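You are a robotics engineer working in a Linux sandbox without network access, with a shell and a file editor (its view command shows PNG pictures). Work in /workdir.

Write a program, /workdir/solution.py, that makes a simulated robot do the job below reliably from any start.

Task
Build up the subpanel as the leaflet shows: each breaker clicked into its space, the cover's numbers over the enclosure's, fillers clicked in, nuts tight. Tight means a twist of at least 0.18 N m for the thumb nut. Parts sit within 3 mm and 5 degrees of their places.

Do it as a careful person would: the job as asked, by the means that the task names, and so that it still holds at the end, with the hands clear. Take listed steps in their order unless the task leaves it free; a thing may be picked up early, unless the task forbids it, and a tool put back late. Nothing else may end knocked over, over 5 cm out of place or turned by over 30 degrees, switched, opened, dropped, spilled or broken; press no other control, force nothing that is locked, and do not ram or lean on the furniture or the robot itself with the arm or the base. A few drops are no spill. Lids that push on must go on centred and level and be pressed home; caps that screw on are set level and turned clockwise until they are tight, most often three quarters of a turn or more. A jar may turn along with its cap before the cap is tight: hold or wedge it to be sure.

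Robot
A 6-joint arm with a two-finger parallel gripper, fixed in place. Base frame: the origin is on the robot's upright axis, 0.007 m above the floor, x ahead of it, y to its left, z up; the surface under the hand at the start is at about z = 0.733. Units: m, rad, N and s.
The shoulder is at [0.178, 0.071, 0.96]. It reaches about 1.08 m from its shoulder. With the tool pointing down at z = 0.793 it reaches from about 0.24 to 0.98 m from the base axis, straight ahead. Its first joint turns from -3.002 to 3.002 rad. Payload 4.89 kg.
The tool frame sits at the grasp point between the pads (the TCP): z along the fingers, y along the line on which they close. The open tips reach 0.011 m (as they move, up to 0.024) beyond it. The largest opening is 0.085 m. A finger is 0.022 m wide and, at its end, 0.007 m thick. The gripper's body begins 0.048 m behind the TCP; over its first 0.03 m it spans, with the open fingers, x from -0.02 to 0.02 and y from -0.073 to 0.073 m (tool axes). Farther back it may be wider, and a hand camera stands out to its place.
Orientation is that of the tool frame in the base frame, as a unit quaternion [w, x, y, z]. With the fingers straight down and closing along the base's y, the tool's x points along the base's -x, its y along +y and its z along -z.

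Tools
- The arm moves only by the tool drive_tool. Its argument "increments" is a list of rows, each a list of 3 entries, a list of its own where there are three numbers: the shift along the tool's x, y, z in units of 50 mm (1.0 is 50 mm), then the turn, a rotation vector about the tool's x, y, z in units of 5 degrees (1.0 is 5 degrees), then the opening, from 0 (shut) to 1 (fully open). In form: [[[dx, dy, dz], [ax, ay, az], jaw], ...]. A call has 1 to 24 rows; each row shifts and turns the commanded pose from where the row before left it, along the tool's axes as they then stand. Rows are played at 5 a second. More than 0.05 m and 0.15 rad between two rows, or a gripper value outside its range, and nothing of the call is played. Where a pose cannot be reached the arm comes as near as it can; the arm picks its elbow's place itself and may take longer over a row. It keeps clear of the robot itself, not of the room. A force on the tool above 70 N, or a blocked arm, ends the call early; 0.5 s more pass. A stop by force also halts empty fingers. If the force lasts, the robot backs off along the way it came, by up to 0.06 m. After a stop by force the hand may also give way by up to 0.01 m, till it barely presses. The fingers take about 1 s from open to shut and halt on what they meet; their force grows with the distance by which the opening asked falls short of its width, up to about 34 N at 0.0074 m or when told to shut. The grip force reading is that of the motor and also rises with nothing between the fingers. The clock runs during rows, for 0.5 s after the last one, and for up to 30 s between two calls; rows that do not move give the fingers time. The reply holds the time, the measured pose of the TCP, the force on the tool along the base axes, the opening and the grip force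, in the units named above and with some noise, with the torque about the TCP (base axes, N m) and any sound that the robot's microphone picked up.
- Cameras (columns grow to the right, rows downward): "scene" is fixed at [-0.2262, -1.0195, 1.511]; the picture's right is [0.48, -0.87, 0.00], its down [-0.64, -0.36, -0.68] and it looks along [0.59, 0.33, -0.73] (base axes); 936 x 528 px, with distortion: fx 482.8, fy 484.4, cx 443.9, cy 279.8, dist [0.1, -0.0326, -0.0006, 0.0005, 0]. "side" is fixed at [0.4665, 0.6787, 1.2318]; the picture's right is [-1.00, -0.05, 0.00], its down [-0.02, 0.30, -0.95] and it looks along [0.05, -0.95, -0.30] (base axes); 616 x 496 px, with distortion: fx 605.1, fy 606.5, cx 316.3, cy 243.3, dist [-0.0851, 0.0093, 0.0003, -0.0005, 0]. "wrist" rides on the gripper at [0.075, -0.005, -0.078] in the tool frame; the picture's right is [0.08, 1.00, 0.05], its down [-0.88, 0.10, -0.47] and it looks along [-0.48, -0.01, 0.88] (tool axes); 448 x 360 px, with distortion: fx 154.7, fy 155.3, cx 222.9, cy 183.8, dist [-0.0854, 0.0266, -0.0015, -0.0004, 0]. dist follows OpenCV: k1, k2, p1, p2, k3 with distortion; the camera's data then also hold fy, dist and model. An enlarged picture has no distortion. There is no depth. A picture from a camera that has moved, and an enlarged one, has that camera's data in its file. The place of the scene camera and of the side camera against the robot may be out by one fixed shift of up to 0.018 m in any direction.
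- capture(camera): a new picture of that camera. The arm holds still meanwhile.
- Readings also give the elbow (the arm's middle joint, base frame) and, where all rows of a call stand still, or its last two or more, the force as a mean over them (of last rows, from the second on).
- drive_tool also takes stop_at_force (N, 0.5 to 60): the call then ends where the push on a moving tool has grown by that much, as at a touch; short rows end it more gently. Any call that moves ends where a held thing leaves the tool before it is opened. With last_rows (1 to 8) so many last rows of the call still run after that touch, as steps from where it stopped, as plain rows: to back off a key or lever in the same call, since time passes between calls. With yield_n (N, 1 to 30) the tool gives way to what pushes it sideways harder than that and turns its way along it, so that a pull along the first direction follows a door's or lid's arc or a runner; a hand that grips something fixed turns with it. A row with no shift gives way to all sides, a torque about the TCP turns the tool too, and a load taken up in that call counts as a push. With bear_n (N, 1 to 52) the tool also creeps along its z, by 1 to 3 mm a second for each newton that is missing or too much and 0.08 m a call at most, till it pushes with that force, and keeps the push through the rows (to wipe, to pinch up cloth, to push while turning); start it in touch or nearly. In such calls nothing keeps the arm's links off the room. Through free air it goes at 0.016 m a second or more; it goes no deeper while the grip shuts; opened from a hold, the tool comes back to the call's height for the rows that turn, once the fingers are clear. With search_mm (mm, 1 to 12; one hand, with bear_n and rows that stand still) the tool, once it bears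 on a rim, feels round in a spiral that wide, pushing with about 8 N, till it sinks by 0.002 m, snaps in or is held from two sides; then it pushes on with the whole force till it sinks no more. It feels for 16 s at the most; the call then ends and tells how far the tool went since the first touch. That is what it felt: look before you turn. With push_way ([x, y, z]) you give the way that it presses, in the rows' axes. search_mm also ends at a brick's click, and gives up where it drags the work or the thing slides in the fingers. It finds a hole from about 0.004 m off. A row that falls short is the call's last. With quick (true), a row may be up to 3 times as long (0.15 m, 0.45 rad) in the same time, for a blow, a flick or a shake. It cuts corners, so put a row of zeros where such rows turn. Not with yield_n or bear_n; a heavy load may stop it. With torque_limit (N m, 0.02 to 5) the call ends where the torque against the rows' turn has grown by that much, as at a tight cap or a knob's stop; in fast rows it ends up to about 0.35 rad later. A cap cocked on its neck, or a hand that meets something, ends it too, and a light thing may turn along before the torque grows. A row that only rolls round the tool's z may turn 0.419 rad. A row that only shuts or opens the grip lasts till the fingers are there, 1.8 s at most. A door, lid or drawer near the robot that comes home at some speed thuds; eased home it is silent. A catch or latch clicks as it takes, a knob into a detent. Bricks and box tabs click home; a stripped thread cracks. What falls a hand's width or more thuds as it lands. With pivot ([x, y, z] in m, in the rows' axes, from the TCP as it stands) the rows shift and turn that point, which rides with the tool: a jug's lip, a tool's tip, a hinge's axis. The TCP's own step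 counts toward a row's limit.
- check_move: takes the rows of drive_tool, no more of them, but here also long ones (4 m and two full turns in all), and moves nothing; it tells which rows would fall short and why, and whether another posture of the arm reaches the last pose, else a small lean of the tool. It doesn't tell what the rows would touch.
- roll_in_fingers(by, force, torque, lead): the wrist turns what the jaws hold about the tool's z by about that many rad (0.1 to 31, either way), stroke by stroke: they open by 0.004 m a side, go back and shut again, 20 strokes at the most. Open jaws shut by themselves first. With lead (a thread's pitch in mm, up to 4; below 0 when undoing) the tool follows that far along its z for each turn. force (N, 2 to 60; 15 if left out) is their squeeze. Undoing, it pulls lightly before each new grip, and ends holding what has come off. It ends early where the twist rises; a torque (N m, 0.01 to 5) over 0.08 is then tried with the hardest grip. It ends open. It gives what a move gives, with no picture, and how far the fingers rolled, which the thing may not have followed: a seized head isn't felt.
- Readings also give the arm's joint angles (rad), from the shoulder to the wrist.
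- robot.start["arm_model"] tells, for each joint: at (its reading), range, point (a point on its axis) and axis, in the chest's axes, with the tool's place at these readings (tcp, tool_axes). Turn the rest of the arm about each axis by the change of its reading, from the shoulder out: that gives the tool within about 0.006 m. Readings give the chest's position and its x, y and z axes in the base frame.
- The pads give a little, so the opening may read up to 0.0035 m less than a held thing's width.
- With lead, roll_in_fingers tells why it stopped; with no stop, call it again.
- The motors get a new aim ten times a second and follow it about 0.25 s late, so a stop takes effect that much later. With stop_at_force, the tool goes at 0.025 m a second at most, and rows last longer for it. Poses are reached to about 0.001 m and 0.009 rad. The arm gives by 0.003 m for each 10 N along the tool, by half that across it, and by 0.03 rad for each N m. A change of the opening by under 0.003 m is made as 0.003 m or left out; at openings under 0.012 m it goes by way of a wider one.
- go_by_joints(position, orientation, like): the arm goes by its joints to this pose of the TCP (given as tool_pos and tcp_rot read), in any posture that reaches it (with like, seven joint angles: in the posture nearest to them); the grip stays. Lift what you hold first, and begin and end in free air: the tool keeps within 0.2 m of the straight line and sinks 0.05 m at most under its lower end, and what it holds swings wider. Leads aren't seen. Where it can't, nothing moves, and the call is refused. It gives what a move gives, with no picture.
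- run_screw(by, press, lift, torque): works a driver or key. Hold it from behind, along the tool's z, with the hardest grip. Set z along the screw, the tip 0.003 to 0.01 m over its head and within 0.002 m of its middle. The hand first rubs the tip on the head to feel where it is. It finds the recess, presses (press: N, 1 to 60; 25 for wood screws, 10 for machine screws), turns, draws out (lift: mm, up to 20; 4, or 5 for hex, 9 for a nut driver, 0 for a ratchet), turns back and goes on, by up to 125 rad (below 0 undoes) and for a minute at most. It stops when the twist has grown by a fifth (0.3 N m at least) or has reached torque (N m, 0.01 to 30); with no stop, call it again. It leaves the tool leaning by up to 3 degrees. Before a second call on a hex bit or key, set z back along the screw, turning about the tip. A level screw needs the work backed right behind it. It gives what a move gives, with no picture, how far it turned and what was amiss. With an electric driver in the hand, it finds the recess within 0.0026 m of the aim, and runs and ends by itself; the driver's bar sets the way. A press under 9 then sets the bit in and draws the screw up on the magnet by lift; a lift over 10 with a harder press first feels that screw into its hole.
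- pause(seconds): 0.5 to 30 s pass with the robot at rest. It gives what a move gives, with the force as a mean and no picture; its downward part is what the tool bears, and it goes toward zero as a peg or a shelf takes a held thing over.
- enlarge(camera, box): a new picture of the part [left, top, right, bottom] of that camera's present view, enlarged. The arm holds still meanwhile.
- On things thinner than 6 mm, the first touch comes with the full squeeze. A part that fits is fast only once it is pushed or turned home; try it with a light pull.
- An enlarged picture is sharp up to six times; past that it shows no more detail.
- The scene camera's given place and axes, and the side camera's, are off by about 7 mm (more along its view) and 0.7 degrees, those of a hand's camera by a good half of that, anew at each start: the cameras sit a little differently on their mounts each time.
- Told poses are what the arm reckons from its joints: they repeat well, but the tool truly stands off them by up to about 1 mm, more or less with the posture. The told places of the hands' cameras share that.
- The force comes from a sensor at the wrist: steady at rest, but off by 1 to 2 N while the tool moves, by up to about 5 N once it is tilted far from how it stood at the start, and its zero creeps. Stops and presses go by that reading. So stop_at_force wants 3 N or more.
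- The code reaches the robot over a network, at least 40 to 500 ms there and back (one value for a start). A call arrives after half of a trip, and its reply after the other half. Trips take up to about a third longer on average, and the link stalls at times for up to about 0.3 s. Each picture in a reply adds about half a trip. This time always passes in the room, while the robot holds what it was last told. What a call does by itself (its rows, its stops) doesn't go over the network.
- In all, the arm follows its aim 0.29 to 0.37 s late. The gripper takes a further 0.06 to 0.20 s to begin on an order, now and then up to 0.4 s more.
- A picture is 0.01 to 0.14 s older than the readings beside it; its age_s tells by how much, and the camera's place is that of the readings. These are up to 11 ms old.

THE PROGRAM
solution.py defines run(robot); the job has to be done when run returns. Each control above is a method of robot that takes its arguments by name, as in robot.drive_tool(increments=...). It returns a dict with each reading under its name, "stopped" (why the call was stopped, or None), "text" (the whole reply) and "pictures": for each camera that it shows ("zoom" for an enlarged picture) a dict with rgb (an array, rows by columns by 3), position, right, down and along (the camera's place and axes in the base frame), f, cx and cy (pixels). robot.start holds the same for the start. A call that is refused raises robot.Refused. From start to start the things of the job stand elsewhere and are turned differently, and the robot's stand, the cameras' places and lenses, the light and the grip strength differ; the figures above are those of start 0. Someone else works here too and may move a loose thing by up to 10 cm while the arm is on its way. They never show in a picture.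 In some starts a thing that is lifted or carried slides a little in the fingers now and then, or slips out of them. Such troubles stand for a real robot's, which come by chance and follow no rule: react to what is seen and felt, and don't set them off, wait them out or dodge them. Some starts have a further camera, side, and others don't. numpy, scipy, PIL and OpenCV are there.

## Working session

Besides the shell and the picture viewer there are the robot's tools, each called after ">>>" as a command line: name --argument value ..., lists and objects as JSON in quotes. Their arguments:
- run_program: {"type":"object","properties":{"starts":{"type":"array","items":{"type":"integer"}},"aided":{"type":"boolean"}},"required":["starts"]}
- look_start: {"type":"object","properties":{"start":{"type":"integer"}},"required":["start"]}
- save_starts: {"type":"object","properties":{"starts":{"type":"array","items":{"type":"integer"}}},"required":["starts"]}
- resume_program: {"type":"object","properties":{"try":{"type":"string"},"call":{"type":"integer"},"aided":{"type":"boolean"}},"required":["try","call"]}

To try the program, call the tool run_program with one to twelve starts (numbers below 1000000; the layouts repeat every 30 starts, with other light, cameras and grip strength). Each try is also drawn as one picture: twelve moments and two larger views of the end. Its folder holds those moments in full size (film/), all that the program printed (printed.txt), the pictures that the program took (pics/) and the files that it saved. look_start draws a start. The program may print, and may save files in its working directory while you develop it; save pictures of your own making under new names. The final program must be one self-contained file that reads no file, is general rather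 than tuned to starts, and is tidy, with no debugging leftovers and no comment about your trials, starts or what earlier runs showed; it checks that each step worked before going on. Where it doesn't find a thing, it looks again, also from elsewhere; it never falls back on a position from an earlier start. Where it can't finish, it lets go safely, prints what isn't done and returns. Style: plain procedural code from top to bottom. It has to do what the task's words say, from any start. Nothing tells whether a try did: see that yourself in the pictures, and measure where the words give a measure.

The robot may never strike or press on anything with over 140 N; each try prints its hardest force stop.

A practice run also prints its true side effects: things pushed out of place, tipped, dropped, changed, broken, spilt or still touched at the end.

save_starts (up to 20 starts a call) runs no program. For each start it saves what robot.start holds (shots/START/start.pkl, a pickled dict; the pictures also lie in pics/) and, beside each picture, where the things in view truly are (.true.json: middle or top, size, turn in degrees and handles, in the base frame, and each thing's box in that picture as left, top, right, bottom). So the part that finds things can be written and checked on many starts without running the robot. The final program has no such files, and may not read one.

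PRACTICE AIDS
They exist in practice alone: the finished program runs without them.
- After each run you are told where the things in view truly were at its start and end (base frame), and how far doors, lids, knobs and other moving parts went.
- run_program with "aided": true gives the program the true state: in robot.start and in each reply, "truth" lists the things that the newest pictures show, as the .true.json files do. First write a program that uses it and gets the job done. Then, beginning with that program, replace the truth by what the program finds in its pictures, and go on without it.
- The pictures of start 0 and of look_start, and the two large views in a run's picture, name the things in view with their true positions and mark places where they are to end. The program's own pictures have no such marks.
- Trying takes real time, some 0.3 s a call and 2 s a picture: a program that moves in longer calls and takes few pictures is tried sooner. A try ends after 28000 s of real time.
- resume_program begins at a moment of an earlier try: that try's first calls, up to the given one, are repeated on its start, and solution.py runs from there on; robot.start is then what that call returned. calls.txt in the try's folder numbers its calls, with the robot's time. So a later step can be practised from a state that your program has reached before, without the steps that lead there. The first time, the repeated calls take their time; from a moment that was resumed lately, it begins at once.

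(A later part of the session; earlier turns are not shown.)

>>> run_program --starts '[8,9,10,11,12,13,14,15,16,17,18,19]' --aided true

```text
start 8: the program ran to its end; ended at 926 s after 501 calls; force stops 0; side effects: none; picture: runs/018_start8/film.png
truly, at the start (base frame, m): subpanel enclosure middle [0.828, 0.082, 0.776], turned -73.0 degrees; subpanel cover middle [0.964, -0.216, 0.748], turned 14.0 degrees; green breaker middle [0.642, 0.54, 0.762], turned -24.0 degrees; red breaker middle [0.734, 0.548, 0.749], turned 162.0 degrees; red breaker middle [0.529, 0.557, 0.749], turned -141.0 degrees; blue breaker middle [0.558, 0.439, 0.749], turned -62.0 degrees; yellow breaker middle [0.665, 0.423, 0.749], turned -154.0 degrees; yellow breaker middle [0.777, 0.34, 0.749], turned -14.0 degrees; blue breaker middle [0.864, 0.35, 0.749], turned -89.0 degrees; red breaker middle [0.864, 0.508, 0.749], turned -126.0 degrees; blue breaker middle [0.664, 0.047, 0.749], turned 89.0 degrees; filler plate middle [0.589, -0.046, 0.746], turned 25.0 degrees; filler plate middle [0.56, 0.251, 0.746], turned -82.0 degrees; thumb nut middle [0.6, 0.342, 0.743], turned 96.0 degrees; thumb nut middle [0.598, 0.206, 0.743], turned -102.0 degrees; thumb nut middle [0.687, -0.172, 0.743], turned -46.0 degrees
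truly, at the end (base frame, m): subpanel enclosure middle [0.828, 0.081, 0.776], turned -73.0 degrees; subpanel cover middle [0.964, -0.216, 0.748], turned 14.0 degrees; green breaker middle [0.789, 0.207, 0.782], turned -73.0 degrees; red breaker middle [0.808, 0.144, 0.782], turned -73.0 degrees; red breaker middle [0.529, 0.557, 0.749], turned -141.0 degrees; blue breaker middle [0.558, 0.439, 0.749], turned -62.0 degrees; yellow breaker middle [0.665, 0.423, 0.749], turned -154.0 degrees; yellow breaker middle [0.777, 0.34, 0.749], turned -14.0 degrees; blue breaker middle [0.864, 0.35, 0.749], turned -89.0 degrees; red breaker middle [0.8, 0.17, 0.782], turned -73.0 degrees; blue breaker middle [0.687, 0.056, 0.749], turned 74.0 degrees; filler plate middle [0.589, -0.046, 0.746], turned 25.0 degrees; filler plate middle [0.56, 0.251, 0.746], turned -82.0 degrees; thumb nut middle [0.6, 0.342, 0.743], turned 96.0 degrees; thumb nut middle [0.598, 0.206, 0.743], turned -102.0 degrees; thumb nut middle [0.687, -0.172, 0.743], turned -46.0 degrees
Not done: ['blue', 'yellow', 'yellow', 'blue', 'red', 'blue', 'cover', 'filler', 'filler', 'nut', 'nut', 'nut', 'nut']

start 9: the program ran to its end; ended at 389 s after 204 calls; force stops 0; side effects: none; picture: runs/018_start9/film.png
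truly, at the start (base frame, m): subpanel enclosure middle [0.725, 0.065, 0.78], turned 88.0 degrees; subpanel cover middle [0.739, -0.36, 0.754], turned 168.0 degrees; green breaker middle [0.917, 0.315, 0.767], turned -60.0 degrees; red breaker middle [0.659, 0.454, 0.755], turned -43.0 degrees; red breaker middle [0.868, 0.222, 0.755], turned 85.0 degrees; blue breaker middle [0.774, 0.338, 0.755], turned -175.0 degrees; yellow breaker middle [0.894, 0.102, 0.755], turned -29.0 degrees; yellow breaker middle [0.54, 0.311, 0.755], turned 130.0 degrees; blue breaker middle [0.543, 0.425, 0.755], turned -161.0 degrees; red breaker middle [0.679, 0.293, 0.755], turned -34.0 degrees; blue breaker middle [0.901, 0.447, 0.755], turned -164.0 degrees; filler plate middle [0.578, 0.022, 0.752], turned 147.0 degrees; filler plate middle [0.561, 0.165, 0.752], turned -39.0 degrees; thumb nut middle [0.641, -0.216, 0.75], turned 146.0 degrees; thumb nut middle [0.596, -0.126, 0.75], turned -120.0 degrees; thumb nut middle [0.59, -0.068, 0.75], turned 15.0 degrees
truly, at the end (base frame, m): subpanel enclosure middle [0.725, 0.065, 0.78], turned 88.0 degrees; subpanel cover middle [0.739, -0.36, 0.754], turned 168.0 degrees; green breaker middle [0.967, -0.064, 0.778], turned 110.0 degrees; red breaker middle [0.659, 0.454, 0.755], turned -43.0 degrees; red breaker middle [0.868, 0.222, 0.755], turned 85.0 degrees; blue breaker middle [0.774, 0.338, 0.755], turned -175.0 degrees; yellow breaker middle [0.894, 0.102, 0.755], turned -29.0 degrees; yellow breaker middle [0.54, 0.311, 0.755], turned 130.0 degrees; blue breaker middle [0.543, 0.425, 0.755], turned -161.0 degrees; red breaker middle [0.679, 0.293, 0.755], turned -34.0 degrees; blue breaker middle [0.901, 0.447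, 0.755], turned -164.0 degrees; filler plate middle [0.578, 0.022, 0.752], turned 147.0 degrees; filler plate middle [0.561, 0.165, 0.752], turned -39.0 degrees; thumb nut middle [0.641, -0.216, 0.75], turned 146.0 degrees; thumb nut middle [0.596, -0.126, 0.75], turned -120.0 degrees; thumb nut middle [0.59, -0.068, 0.75], turned 15.0 degrees
Not done: ['green', 'red', 'red', 'blue', 'yellow', 'yellow', 'blue', 'red', 'blue', 'cover', 'filler', 'filler', 'nut',

start 10: the program ran to its end; ended at 2407 s after 1136 calls; force stops 0; side effects: none; picture: runs/018_start10/film.png
truly, at the start (base frame, m): subpanel enclosure middle [0.912, -0.074, 0.775], turned 76.0 degrees; subpanel cover middle [0.881, -0.481, 0.749], turned -144.0 degrees; green breaker middle [0.837, 0.486, 0.762], turned -58.0 degrees; red breaker middle [0.6, 0.344, 0.75], turned -62.0 degrees; red breaker middle [0.668, 0.442, 0.75], turned -132.0 degrees; blue breaker middle [0.949, 0.15, 0.75], turned -42.0 degrees; yellow breaker middle [0.69, 0.149, 0.75], turned 142.0 degrees; yellow breaker middle [0.961, 0.265, 0.75], turned -66.0 degrees; blue breaker middle [0.706, 0.247, 0.75], turned -83.0 degrees; red breaker middle [0.845, 0.216, 0.75], turned -64.0 degrees; blue breaker middle [0.736, -0.042, 0.75], turned -52.0 degrees; filler plate middle [0.805, -0.295, 0.747], turned 30.0 degrees; filler plate middle [0.72, -0.301, 0.747], turned 65.0 degrees; thumb nut middle [0.603, 0.155, 0.744], turned 108.0 degrees; thumb nut middle [0.82, 0.144, 0.744], turned -80.0 degrees; thumb nut middle [0.614, -0.051, 0.744], turned -158.0 degrees
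truly, at the end (base frame, m): subpanel enclosure middle [0.87, -0.066, 0.775], turned 85.0 degrees; subpanel cover middle [0.869, -0.065, 0.809], turned 85.0 degrees; green breaker middle [0.859, -0.189, 0.781], turned 85.0 degrees; red breaker middle [0.864, -0.128, 0.781], turned 85.0 degrees; red breaker middle [0.875, -0.005, 0.781], turned 85.0 degrees; blue breaker middle [0.873, -0.029, 0.781], turned 85.0 degrees; yellow breaker middle [0.869, -0.079, 0.781], turned 85.0 degrees; yellow breaker middle [0.871, -0.054, 0.781], turned 86.0 degrees; blue breaker middle [0.877, 0.02, 0.781], turned 85.0 degrees; red breaker middle [0.862, -0.152, 0.781], turned 85.0 degrees; blue breaker middle [0.866, -0.103, 0.781], turned 85.0 degrees; filler plate middle [0.879, 0.045, 0.805], turned 85.0 degrees; filler plate middle [0.881, 0.07, 0.805], turned -95.0 degrees; thumb nut middle [0.603, 0.155, 0.744], turned 108.0 degrees; thumb nut middle [0.914, -0.233, 0.807], turned 12.0 degrees; thumb nut middle [0.825, 0.1, 0.807], turned 81.0 degrees
Not done: ['nut', 'nut']

start 11: the program ran to its end; ended at 915 s after 521 calls; force stops 0; side effects: sp breaker7 was dropped, not set down; picture: runs/018_start11/film.png
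truly, at the start (base frame, m): subpanel enclosure middle [0.744, -0.29, 0.784], turned -95.0 degrees; subpanel cover middle [0.716, -0.65, 0.756], turned -10.0 degrees; green breaker middle [0.684, 0.085, 0.77], turned 60.0 degrees; red breaker middle [0.934, 0.115, 0.757], turned -107.0 degrees; red breaker middle [0.562, -0.09, 0.757], turned -168.0 degrees; blue breaker middle [0.598, 0.041, 0.757], turned 55.0 degrees; yellow breaker middle [0.729, -0.035, 0.757], turned -32.0 degrees; yellow breaker middle [0.788, 0.237, 0.757], turned 33.0 degrees; blue breaker middle [0.504, 0.158, 0.757], turned 164.0 degrees; red breaker middle [0.603, 0.221, 0.757], turned -74.0 degrees; blue breaker middle [0.817, 0.042, 0.757], turned 46.0 degrees; filler plate middle [0.475, -0.105, 0.754], turned -2.0 degrees; filler plate middle [0.52, -0.305, 0.754], turned -33.0 degrees; thumb nut middle [0.54, -0.207, 0.751], turned -19.0 degrees; thumb nut middle [0.507, -0.234, 0.751], turned 122.0 degrees; thumb nut middle [0.574, -0.187, 0.751], turned -32.0 degrees
truly, at the end (base frame, m): subpanel enclosure middle [0.753, -0.289, 0.784], turned -94.0 degrees; subpanel cover middle [0.716, -0.65, 0.756], turned -10.0 degrees; green breaker middle [0.762, -0.16, 0.79], turned -94.0 degrees; red breaker middle [0.758, -0.224, 0.79], turned -94.0 degrees; red breaker middle [0.759, -0.199, 0.79], turned -94.0 degrees; blue breaker middle [0.751, -0.328, 0.79], turned -94.0 degrees; yellow breaker middle [0.754, -0.276, 0.79], turned -94.0 degrees; yellow breaker middle [0.752, -0.302, 0.79], turned -94.0 degrees; blue breaker middle [0.504, 0.158, 0.757], turned 164.0 degrees; red breaker middle [0.639, 0.217, 0.781], turned 65.0 degrees; blue breaker middle [0.756, -0.25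, 0.79], turned -94.0 degrees; filler plate middle [0.475, -0.105, 0.754], turned -2.0 degrees; filler plate middle [0.52, -0.305, 0.754], turned -33.0 degrees; thumb nut middle [0.54, -0.207, 0.751], turned -19.0 degrees; thumb nut middle [0.507, -0.234, 0.751], turned 122.0 degrees; thumb nut middle [0.574, -0.187, 0.751], turned -32.0 degrees
Not done: ['red', 'blue', 'cover', 'filler', 'filler', 'nut', 'nut', 'nut', 'nut']

start 12: the program ran to its end; ended at 2558 s after 1119 calls; force stops 0; side effects: none; picture: runs/018_start12/film.png
truly, at the start (base frame, m): subpanel enclosure middle [0.683, -0.236, 0.791], turned -99.0 degrees; subpanel cover middle [0.583, -0.649, 0.762], turned -96.0 degrees; green breaker middle [0.67, 0.057, 0.776], turned 178.0 degrees; red breaker middle [0.927, 0.22, 0.762], turned -97.0 degrees; red breaker middle [0.815, 0.037, 0.762], turned -135.0 degrees; blue breaker middle [0.748, 0.249, 0.762], turned 42.0 degrees; yellow breaker middle [1.057, 0.007, 0.762], turned -51.0 degrees; yellow breaker middle [0.547, -0.139, 0.762], turned -152.0 degrees; blue breaker middle [0.566, 0.107, 0.762], turned 36.0 degrees; red breaker middle [0.638, 0.293, 0.762], turned 27.0 degrees; blue breaker middle [0.883, -0.046, 0.762], turned -25.0 degrees; filler plate middle [0.528, -0.03, 0.76], turned 180.0 degrees; filler plate middle [0.489, -0.415, 0.76], turned 178.0 degrees; thumb nut middle [0.816, -0.308, 0.756], turned -12.0 degrees; thumb nut middle [0.549, -0.224, 0.756], turned -120.0 degrees; thumb nut middle [0.465, -0.319, 0.756], turned 86.0 degrees
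truly, at the end (base frame, m): subpanel enclosure middle [0.687, -0.24, 0.791], turned -99.0 degrees; subpanel cover middle [0.686, -0.241, 0.829], turned -100.0 degrees; green breaker middle [0.709, -0.104, 0.797], turned -100.0 degrees; red breaker middle [0.675, -0.308, 0.797], turned -100.0 degrees; red breaker middle [0.703, -0.145, 0.797], turned -99.0 degrees; blue breaker middle [0.671, -0.335, 0.797], turned -99.0 degrees; yellow breaker middle [0.684, -0.254, 0.797], turned -100.0 degrees; yellow breaker middle [0.689, -0.227, 0.797], turned -99.0 degrees; blue breaker middle [0.68, -0.281, 0.797], turned -100.0 degrees; red breaker middle [0.698, -0.172, 0.797], turned -100.0 degrees; blue breaker middle [0.693, -0.199, 0.797], turned -100.0 degrees; filler plate middle [0.666, -0.363, 0.824], turned -100.0 degrees; filler plate middle [0.661, -0.391, 0.824], turned -100.0 degrees; thumb nut middle [0.593, -0.408, 0.826], turned 90.0 degrees; thumb nut middle [0.652, -0.051, 0.826], turned -114.0 degrees; thumb nut middle [0.781, -0.072, 0.826], turned -136.0 degrees
Not done: []

start 13: the program ran to its end; ended at 461 s after 228 calls; force stops 0; side effects: none; picture: runs/018_start13/film.png
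truly, at the start (base frame, m): subpanel enclosure middle [0.792, 0.032, 0.784], turned -83.0 degrees; subpanel cover middle [0.921, -0.294, 0.757], turned 14.0 degrees; green breaker middle [0.893, 0.274, 0.77], turned -131.0 degrees; red breaker middle [0.658, 0.603, 0.758], turned 96.0 degrees; red breaker middle [0.641, 0.259, 0.758], turned 169.0 degrees; blue breaker middle [0.95, 0.079, 0.758], turned -87.0 degrees; yellow breaker middle [0.761, 0.35, 0.758], turned 34.0 degrees; yellow breaker middle [0.514, 0.509, 0.758], turned 5.0 degrees; blue breaker middle [0.876, 0.383, 0.758], turned -140.0 degrees; red breaker middle [0.84, 0.571, 0.758], turned 165.0 degrees; blue breaker middle [0.959, 0.516, 0.758], turned 175.0 degrees; filler plate middle [0.621, 0.189, 0.756], turned 99.0 degrees; filler plate middle [0.612, 0.092, 0.756], turned -29.0 degrees; thumb nut middle [0.518, 0.352, 0.753], turned -77.0 degrees; thumb nut middle [0.643, 0.436, 0.753], turned -145.0 degrees; thumb nut middle [0.646, -0.011, 0.753], turned -16.0 degrees
truly, at the end (base frame, m): subpanel enclosure middle [0.789, 0.004, 0.784], turned -82.0 degrees; subpanel cover middle [0.921, -0.294, 0.757], turned 14.0 degrees; green breaker middle [0.703, 0.302, 0.779], turned 112.0 degrees; red breaker middle [0.658, 0.603, 0.758], turned 96.0 degrees; red breaker middle [0.618, 0.254, 0.758], turned -179.0 degrees; blue breaker middle [0.95, 0.079, 0.758], turned -87.0 degrees; yellow breaker middle [0.763, 0.355, 0.758], turned 30.0 degrees; yellow breaker middle [0.514, 0.509, 0.758], turned 5.0 degrees; blue breaker middle [0.876, 0.383, 0.758], turned -140.0 degrees; red breaker middle [0.84, 0.571, 0.758], turned 165.0 degrees; blue breaker middle [0.959, 0.516, 0.758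], turned 175.0 degrees; filler plate middle [0.621, 0.189, 0.756], turned 99.0 degrees; filler plate middle [0.612, 0.092, 0.756], turned -29.0 degrees; thumb nut middle [0.518, 0.352, 0.753], turned -77.0 degrees; thumb nut middle [0.643, 0.436, 0.753], turned -145.0 degrees; thumb nut middle [0.646, -0.011, 0.753], turned -16.0 degrees
Not done: ['green', 'red', 'red', 'blue', 'yellow', 'yellow', 'blue', 'red', 'blue', 'cover', 'filler', 'filler', 'nut',

start 14: the program ran to its end; ended at 2202 s after 1048 calls; force stops 0; side effects: none; picture: runs/018_start14/film.png
truly, at the start (base frame, m): subpanel enclosure middle [0.822, -0.087, 0.788], turned -80.0 degrees; subpanel cover middle [0.891, -0.43, 0.76], turned 1.0 degrees; green breaker middle [0.861, 0.298, 0.773], turned -115.0 degrees; red breaker middle [0.958, -0.01, 0.76], turned -93.0 degrees; red breaker middle [0.95, 0.147, 0.76], turned 153.0 degrees; blue breaker middle [0.536, 0.322, 0.76], turned 35.0 degrees; yellow breaker middle [0.679, -0.014, 0.785], turned -170.0 degrees; yellow breaker middle [0.64, 0.348, 0.76], turned 154.0 degrees; blue breaker middle [0.597, -0.031, 0.76], turned 98.0 degrees; red breaker middle [0.752, 0.152, 0.76], turned 103.0 degrees; blue breaker middle [0.858, 0.417, 0.76], turned -107.0 degrees; filler plate middle [0.684, -0.28, 0.758], turned -65.0 degrees; filler plate middle [0.623, 0.239, 0.758], turned 71.0 degrees; thumb nut middle [0.644, -0.137, 0.755], turned 116.0 degrees; thumb nut middle [0.679, -0.205, 0.755], turned -92.0 degrees; thumb nut middle [0.837, 0.201, 0.755], turned 71.0 degrees
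truly, at the end (base frame, m): subpanel enclosure middle [0.826, -0.088, 0.788], turned -81.0 degrees; subpanel cover middle [0.827, -0.089, 0.824], turned -80.0 degrees; green breaker middle [0.805, 0.041, 0.793], turned -80.0 degrees; red breaker middle [0.811, 0.002, 0.793], turned -80.0 degrees; red breaker middle [0.837, -0.152, 0.793], turned -81.0 degrees; blue breaker middle [0.833, -0.126, 0.793], turned -81.0 degrees; yellow breaker middle [0.824, -0.075, 0.793], turned -81.0 degrees; yellow breaker middle [0.828, -0.101, 0.793], turned -81.0 degrees; blue breaker middle [0.82, -0.049, 0.793], turned -81.0 degrees; red breaker middle [0.816, -0.024, 0.793], turned -81.0 degrees; blue breaker middle [0.841, -0.178, 0.793], turned -80.0 degrees; filler plate middle [0.847, -0.204, 0.819], turned -81.0 degrees; filler plate middle [0.851, -0.23, 0.819], turned 100.0 degrees; thumb nut middle [0.915, -0.247, 0.82], turned 112.0 degrees; thumb nut middle [0.738, 0.071, 0.82], turned 19.0 degrees; thumb nut middle [0.859, 0.091, 0.82], turned 0.0 degrees
Not done: []

start 15: the program ran to its end; ended at 2000 s after 945 calls; force stops 0; side effects: none; picture: runs/018_start15/film.png
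truly, at the start (base frame, m): subpanel enclosure middle [0.82, -0.237, 0.782], turned 61.0 degrees; subpanel cover middle [0.755, -0.713, 0.754], turned -5.0 degrees; green breaker middle [0.706, 0.246, 0.768], turned -169.0 degrees; red breaker middle [0.734, 0.034, 0.754], turned -74.0 degrees; red breaker middle [0.603, 0.059, 0.754], turned -126.0 degrees; blue breaker middle [0.846, 0.03, 0.754], turned -163.0 degrees; yellow breaker middle [0.645, -0.058, 0.754], turned 41.0 degrees; yellow breaker middle [0.959, 0.029, 0.754], turned 76.0 degrees; blue breaker middle [0.59, 0.304, 0.754], turned 162.0 degrees; red breaker middle [0.841, 0.238, 0.754], turned -5.0 degrees; blue breaker middle [0.946, 0.248, 0.754], turned -145.0 degrees; filler plate middle [0.588, -0.393, 0.752], turned 171.0 degrees; filler plate middle [0.588, -0.196, 0.752], turned 71.0 degrees; thumb nut middle [0.646, -0.274, 0.748], turned 72.0 degrees; thumb nut middle [0.803, 0.133, 0.748], turned -176.0 degrees; thumb nut middle [0.641, -0.214, 0.748], turned -179.0 degrees
truly, at the end (base frame, m): subpanel enclosure middle [0.82, -0.236, 0.782], turned 61.0 degrees; subpanel cover middle [0.819, -0.235, 0.819], turned 61.0 degrees; green breaker middle [0.755, -0.354, 0.788], turned 61.0 degrees; red breaker middle [0.774, -0.318, 0.788], turned 61.0 degrees; red breaker middle [0.787, -0.295, 0.788], turned 61.0 degrees; blue breaker middle [0.8, -0.272, 0.788], turned 61.0 degrees; yellow breaker middle [0.826, -0.225, 0.788], turned 61.0 degrees; yellow breaker middle [0.813, -0.248, 0.788], turned 61.0 degrees; blue breaker middle [0.865, -0.155, 0.788], turned 61.0 degrees; red breaker middle [0.852, -0.178, 0.788], turned 61.0 degrees; blue breaker middle [0.839, -0.201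, 0.788], turned 60.0 degrees; filler plate middle [0.89, -0.107, 0.814], turned -119.0 degrees; filler plate middle [0.877, -0.13, 0.814], turned -119.0 degrees; thumb nut middle [0.646, -0.274, 0.748], turned 72.0 degrees; thumb nut middle [0.803, 0.133, 0.748], turned -176.0 degrees; thumb nut middle [0.637, -0.357, 0.754], turned 18.0 degrees
Not done: ['nut', 'nut', 'nut', 'nut']

start 16: the program ran to its end; ended at 2063 s after 938 calls; force stops 0; side effects: none; picture: runs/018_start16/film.png
truly, at the start (base frame, m): subpanel enclosure middle [0.748, -0.188, 0.782], turned -109.0 degrees; subpanel cover middle [0.748, -0.603, 0.755], turned -17.0 degrees; green breaker middle [0.665, 0.24, 0.768], turned -1.0 degrees; red breaker middle [0.699, 0.083, 0.755], turned 57.0 degrees; red breaker middle [0.595, 0.001, 0.755], turned -88.0 degrees; blue breaker middle [0.603, 0.1, 0.755], turned 150.0 degrees; yellow breaker middle [0.634, 0.337, 0.755], turned -86.0 degrees; yellow breaker middle [0.863, 0.077, 0.755], turned 92.0 degrees; blue breaker middle [0.851, 0.235, 0.755], turned -159.0 degrees; red breaker middle [0.908, -0.135, 0.755], turned 114.0 degrees; blue breaker middle [0.764, 0.349, 0.755], turned 33.0 degrees; filler plate middle [0.564, -0.212, 0.753], turned -9.0 degrees; filler plate middle [0.564, -0.31, 0.753], turned 69.0 degrees; thumb nut middle [0.63, -0.149, 0.749], turned 133.0 degrees; thumb nut middle [0.643, -0.09, 0.749], turned 64.0 degrees; thumb nut middle [0.96, -0.078, 0.749], turned 3.0 degrees
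truly, at the end (base frame, m): subpanel enclosure middle [0.748, -0.189, 0.782], turned -109.0 degrees; subpanel cover middle [0.747, -0.19, 0.817], turned -109.0 degrees; green breaker middle [0.789, -0.068, 0.787], turned -109.0 degrees; red breaker middle [0.727, -0.25, 0.787], turned -109.0 degrees; red breaker middle [0.777, -0.104, 0.787], turned -109.0 degrees; blue breaker middle [0.76, -0.153, 0.787], turned -109.0 degrees; yellow breaker middle [0.743, -0.201, 0.787], turned -109.0 degrees; yellow breaker middle [0.752, -0.177, 0.787], turned -109.0 degrees; blue breaker middle [0.735, -0.225, 0.787], turned -109.0 degrees; red breaker middle [0.769, -0.128, 0.787], turned -109.0 degrees; blue breaker middle [0.718, -0.274, 0.787], turned -109.0 degrees; filler plate middle [0.709, -0.299, 0.812], turned 71.0 degrees; filler plate middle [0.7, -0.323, 0.812], turned 70.0 degrees; thumb nut middle [0.745, -0.01, 0.814], turned -179.0 degrees; thumb nut middle [0.75, -0.368, 0.814], turned -134.0 degrees; thumb nut middle [0.635, -0.329, 0.814], turned 133.0 degrees
Not done: []

start 17: the program ran to its end; ended at 2910 s after 1473 calls; force stops 0; side effects: none; picture: runs/018_start17/film.png
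truly, at the start (base frame, m): subpanel enclosure middle [0.822, -0.088, 0.779], turned -81.0 degrees; subpanel cover middle [0.979, -0.454, 0.753], turned -173.0 degrees; green breaker middle [0.95, 0.192, 0.766], turned -154.0 degrees; red breaker middle [0.731, 0.239, 0.754], turned 115.0 degrees; red breaker middle [0.843, 0.322, 0.754], turned 28.0 degrees; blue breaker middle [0.832, 0.434, 0.754], turned 78.0 degrees; yellow breaker middle [0.58, 0.044, 0.754], turned -105.0 degrees; yellow breaker middle [0.639, 0.352, 0.754], turned -33.0 degrees; blue breaker middle [0.824, 0.158, 0.754], turned 24.0 degrees; red breaker middle [0.64, 0.157, 0.754], turned 30.0 degrees; blue breaker middle [0.653, 0.061, 0.754], turned -21.0 degrees; filler plate middle [0.649, -0.273, 0.752], turned -57.0 degrees; filler plate middle [0.974, 0.06, 0.752], turned 168.0 degrees; thumb nut middle [0.596, 0.236, 0.749], turned -141.0 degrees; thumb nut middle [0.919, 0.019, 0.749], turned 63.0 degrees; thumb nut middle [0.73, -0.405, 0.749], turned -4.0 degrees
truly, at the end (base frame, m): subpanel enclosure middle [0.821, -0.088, 0.779], turned -81.0 degrees; subpanel cover middle [0.821, -0.087, 0.812], turned -81.0 degrees; green breaker middle [0.802, 0.03, 0.784], turned -81.0 degrees; red breaker middle [0.808, -0.005, 0.784], turned -81.0 degrees; red breaker middle [0.831, -0.146, 0.784], turned -81.0 degrees; blue breaker middle [0.835, -0.17, 0.784], turned -81.0 degrees; yellow breaker middle [0.819, -0.076, 0.784], turned -81.0 degrees; yellow breaker middle [0.823, -0.099, 0.784], turned -81.0 degrees; blue breaker middle [0.816, -0.052, 0.784], turned -81.0 degrees; red breaker middle [0.812, -0.029, 0.784], turned -80.0 degrees; blue breaker middle [0.827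, -0.123, 0.784], turned -81.0 degrees; filler plate middle [0.839, -0.193, 0.807], turned -81.0 degrees; filler plate middle [0.843, -0.216, 0.807], turned 100.0 degrees; thumb nut middle [0.852, 0.076, 0.809], turned 74.0 degrees; thumb nut middle [0.741, 0.058, 0.809], turned -118.0 degrees; thumb nut middle [0.791, -0.251, 0.809], turned -174.0 degrees
Not done: []

start 18: the program ran to its end; ended at 1126 s after 673 calls; force stops 0; side effects: none; picture: runs/018_start18/film.png
truly, at the start (base frame, m): subpanel enclosure middle [0.652, -0.262, 0.78], turned -96.0 degrees; subpanel cover middle [0.542, -0.679, 0.755], turned 34.0 degrees; green breaker middle [0.85, 0.168, 0.767], turned -88.0 degrees; red breaker middle [0.868, 0.013, 0.755], turned 83.0 degrees; red breaker middle [0.611, 0.006, 0.755], turned 25.0 degrees; blue breaker middle [0.783, 0.118, 0.755], turned 93.0 degrees; yellow breaker middle [0.763, -0.008, 0.755], turned 2.0 degrees; yellow breaker middle [0.621, 0.163, 0.755], turned -105.0 degrees; blue breaker middle [0.75, 0.198, 0.755], turned 23.0 degrees; red breaker middle [0.867, -0.23, 0.755], turned 8.0 degrees; blue breaker middle [0.513, -0.094, 0.778], turned 144.0 degrees; filler plate middle [0.475, -0.336, 0.753], turned 90.0 degrees; filler plate middle [0.811, -0.363, 0.753], turned -32.0 degrees; thumb nut middle [0.587, 0.082, 0.75], turned 17.0 degrees; thumb nut middle [0.545, -0.203, 0.75], turned -37.0 degrees; thumb nut middle [0.532, -0.024, 0.75], turned -151.0 degrees
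truly, at the end (base frame, m): subpanel enclosure middle [0.651, -0.253, 0.78], turned -97.0 degrees; subpanel cover middle [0.542, -0.679, 0.755], turned 34.0 degrees; green breaker middle [0.665, -0.136, 0.785], turned -96.0 degrees; red breaker middle [0.711, -0.236, 0.796], turned -9.0 degrees; red breaker middle [0.658, -0.195, 0.785], turned -97.0 degrees; blue breaker middle [0.647, -0.289, 0.785], turned -96.0 degrees; yellow breaker middle [0.653, -0.242, 0.785], turned -97.0 degrees; yellow breaker middle [0.65, -0.265, 0.785], turned -96.0 degrees; blue breaker middle [0.75, 0.198, 0.755], turned 23.0 degrees; red breaker middle [0.661, -0.171, 0.785], turned -97.0 degrees; blue breaker middle [0.655, -0.218, 0.785], turned -97.0 degrees; filler plate middle [0.475, -0.336, 0.753], turned 90.0 degrees; filler plate middle [0.811, -0.363, 0.753], turned -32.0 degrees; thumb nut middle [0.587, 0.082, 0.75], turned 17.0 degrees; thumb nut middle [0.545, -0.203, 0.75], turned -37.0 degrees; thumb nut middle [0.532, -0.024, 0.75], turned -151.0 degrees
Not done: ['red', 'blue', 'cover', 'filler', 'filler', 'nut', 'nut', 'nut', 'nut']

start 19: the program ran to its end; ended at 2532 s after 1135 calls; force stops 0; side effects: none; picture: runs/018_start19/film.png
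truly, at the start (base frame, m): subpanel enclosure middle [0.862, -0.024, 0.773], turned -69.0 degrees; subpanel cover middle [0.873, -0.439, 0.748], turned 72.0 degrees; green breaker middle [0.973, 0.288, 0.76], turned 6.0 degrees; red breaker middle [0.792, 0.308, 0.748], turned 53.0 degrees; red breaker middle [0.573, 0.367, 0.748], turned 19.0 degrees; blue breaker middle [0.669, 0.276, 0.748], turned 42.0 degrees; yellow breaker middle [0.839, 0.426, 0.748], turned -83.0 degrees; yellow breaker middle [0.638, -0.128, 0.748], turned 147.0 degrees; blue breaker middle [0.967, 0.427, 0.748], turned 154.0 degrees; red breaker middle [0.667, 0.491, 0.748], turned -123.0 degrees; blue breaker middle [0.642, 0.175, 0.748], turned -136.0 degrees; filler plate middle [0.63, -0.026, 0.746], turned 104.0 degrees; filler plate middle [0.706, -0.257, 0.746], turned 85.0 degrees; thumb nut middle [0.603, 0.105, 0.743], turned 0.0 degrees; thumb nut middle [0.824, 0.195, 0.743], turned -58.0 degrees; thumb nut middle [0.611, -0.198, 0.743], turned -156.0 degrees
truly, at the end (base frame, m): subpanel enclosure middle [0.834, -0.022, 0.773], turned -70.0 degrees; subpanel cover middle [0.834, -0.023, 0.806], turned -70.0 degrees; green breaker middle [0.793, 0.09, 0.779], turned -70.0 degrees; red breaker middle [0.805, 0.057, 0.779], turned -70.0 degrees; red breaker middle [0.814, 0.034, 0.779], turned -70.0 degrees; blue breaker middle [0.846, -0.056, 0.779], turned -70.0 degrees; yellow breaker middle [0.838, -0.033, 0.779], turned -70.0 degrees; yellow breaker middle [0.83, -0.011, 0.779], turned -70.0 degrees; blue breaker middle [0.863, -0.101, 0.779], turned -70.0 degrees; red breaker middle [0.854, -0.078, 0.779], turned -70.0 degrees; blue breaker middle [0.822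, 0.012, 0.779], turned -69.0 degrees; filler plate middle [0.87, -0.124, 0.802], turned 110.0 degrees; filler plate middle [0.878, -0.147, 0.802], turned 110.0 degrees; thumb nut middle [0.835, -0.189, 0.803], turned 42.0 degrees; thumb nut middle [0.941, -0.15, 0.803], turned -163.0 degrees; thumb nut middle [0.833, 0.145, 0.803], turned -54.0 degrees
Not done: []
```

```bash
cd /workdir && ls && cat build.sh && wc -l src/*.py dev/*.py && cat v/why.sh
```

```text
__pycache__
build.sh
dev
pics
runs
shots
solution.py
src
start0
v
#!/bin/bash
# build.sh [dev files...]
cd /workdir; cat src/[0-9]*.py "$@" > solution.py; python3 -m py_compile solution.py
    17 src/00_head.py
    67 src/10_geom.py
    71 src/15_shapes.py
    87 src/20_arm.py
    30 src/22_grips.py
    38 src/25_colour.py
   137 src/30_edges.py
   115 src/35_search.py
    60 src/40_move.py
    83 src/42_room.py
    52 src/45_cam.py
   175 src/50_find.py
   162 src/52_scene.py
   105 src/60_plan.py
   114 src/65_handle.py
   123 src/70_fit.py
    77 src/80_rescue.py
    31 src/90_run.py
    31 dev/collect.py
    24 dev/common.py
    17 dev/drop.py
    39 dev/mech1.py
    59 dev/mech2.py
    31 dev/mech3.py
    22 dev/mech4.py
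     2 dev/stock.py
    71 dev/trace.py
  1840 total
#!/bin/bash
# why.sh run before after
grep -v "find_parts\|look_again\|do_job\|press_home\|heard snap" /workdir/runs/$1/log.txt | grep -B${2:-3} -A${3:-2} "PRINT Trouble with the ${4:-[a-z]}" | sed 's/stopped in row/R/g; s/; the commanded.*//; s/up\[0. 0. 1.\]//; s/PRINT Trouble with the/!!/; s/measure_//' | tr -s ' ' | cut -c1-125
```

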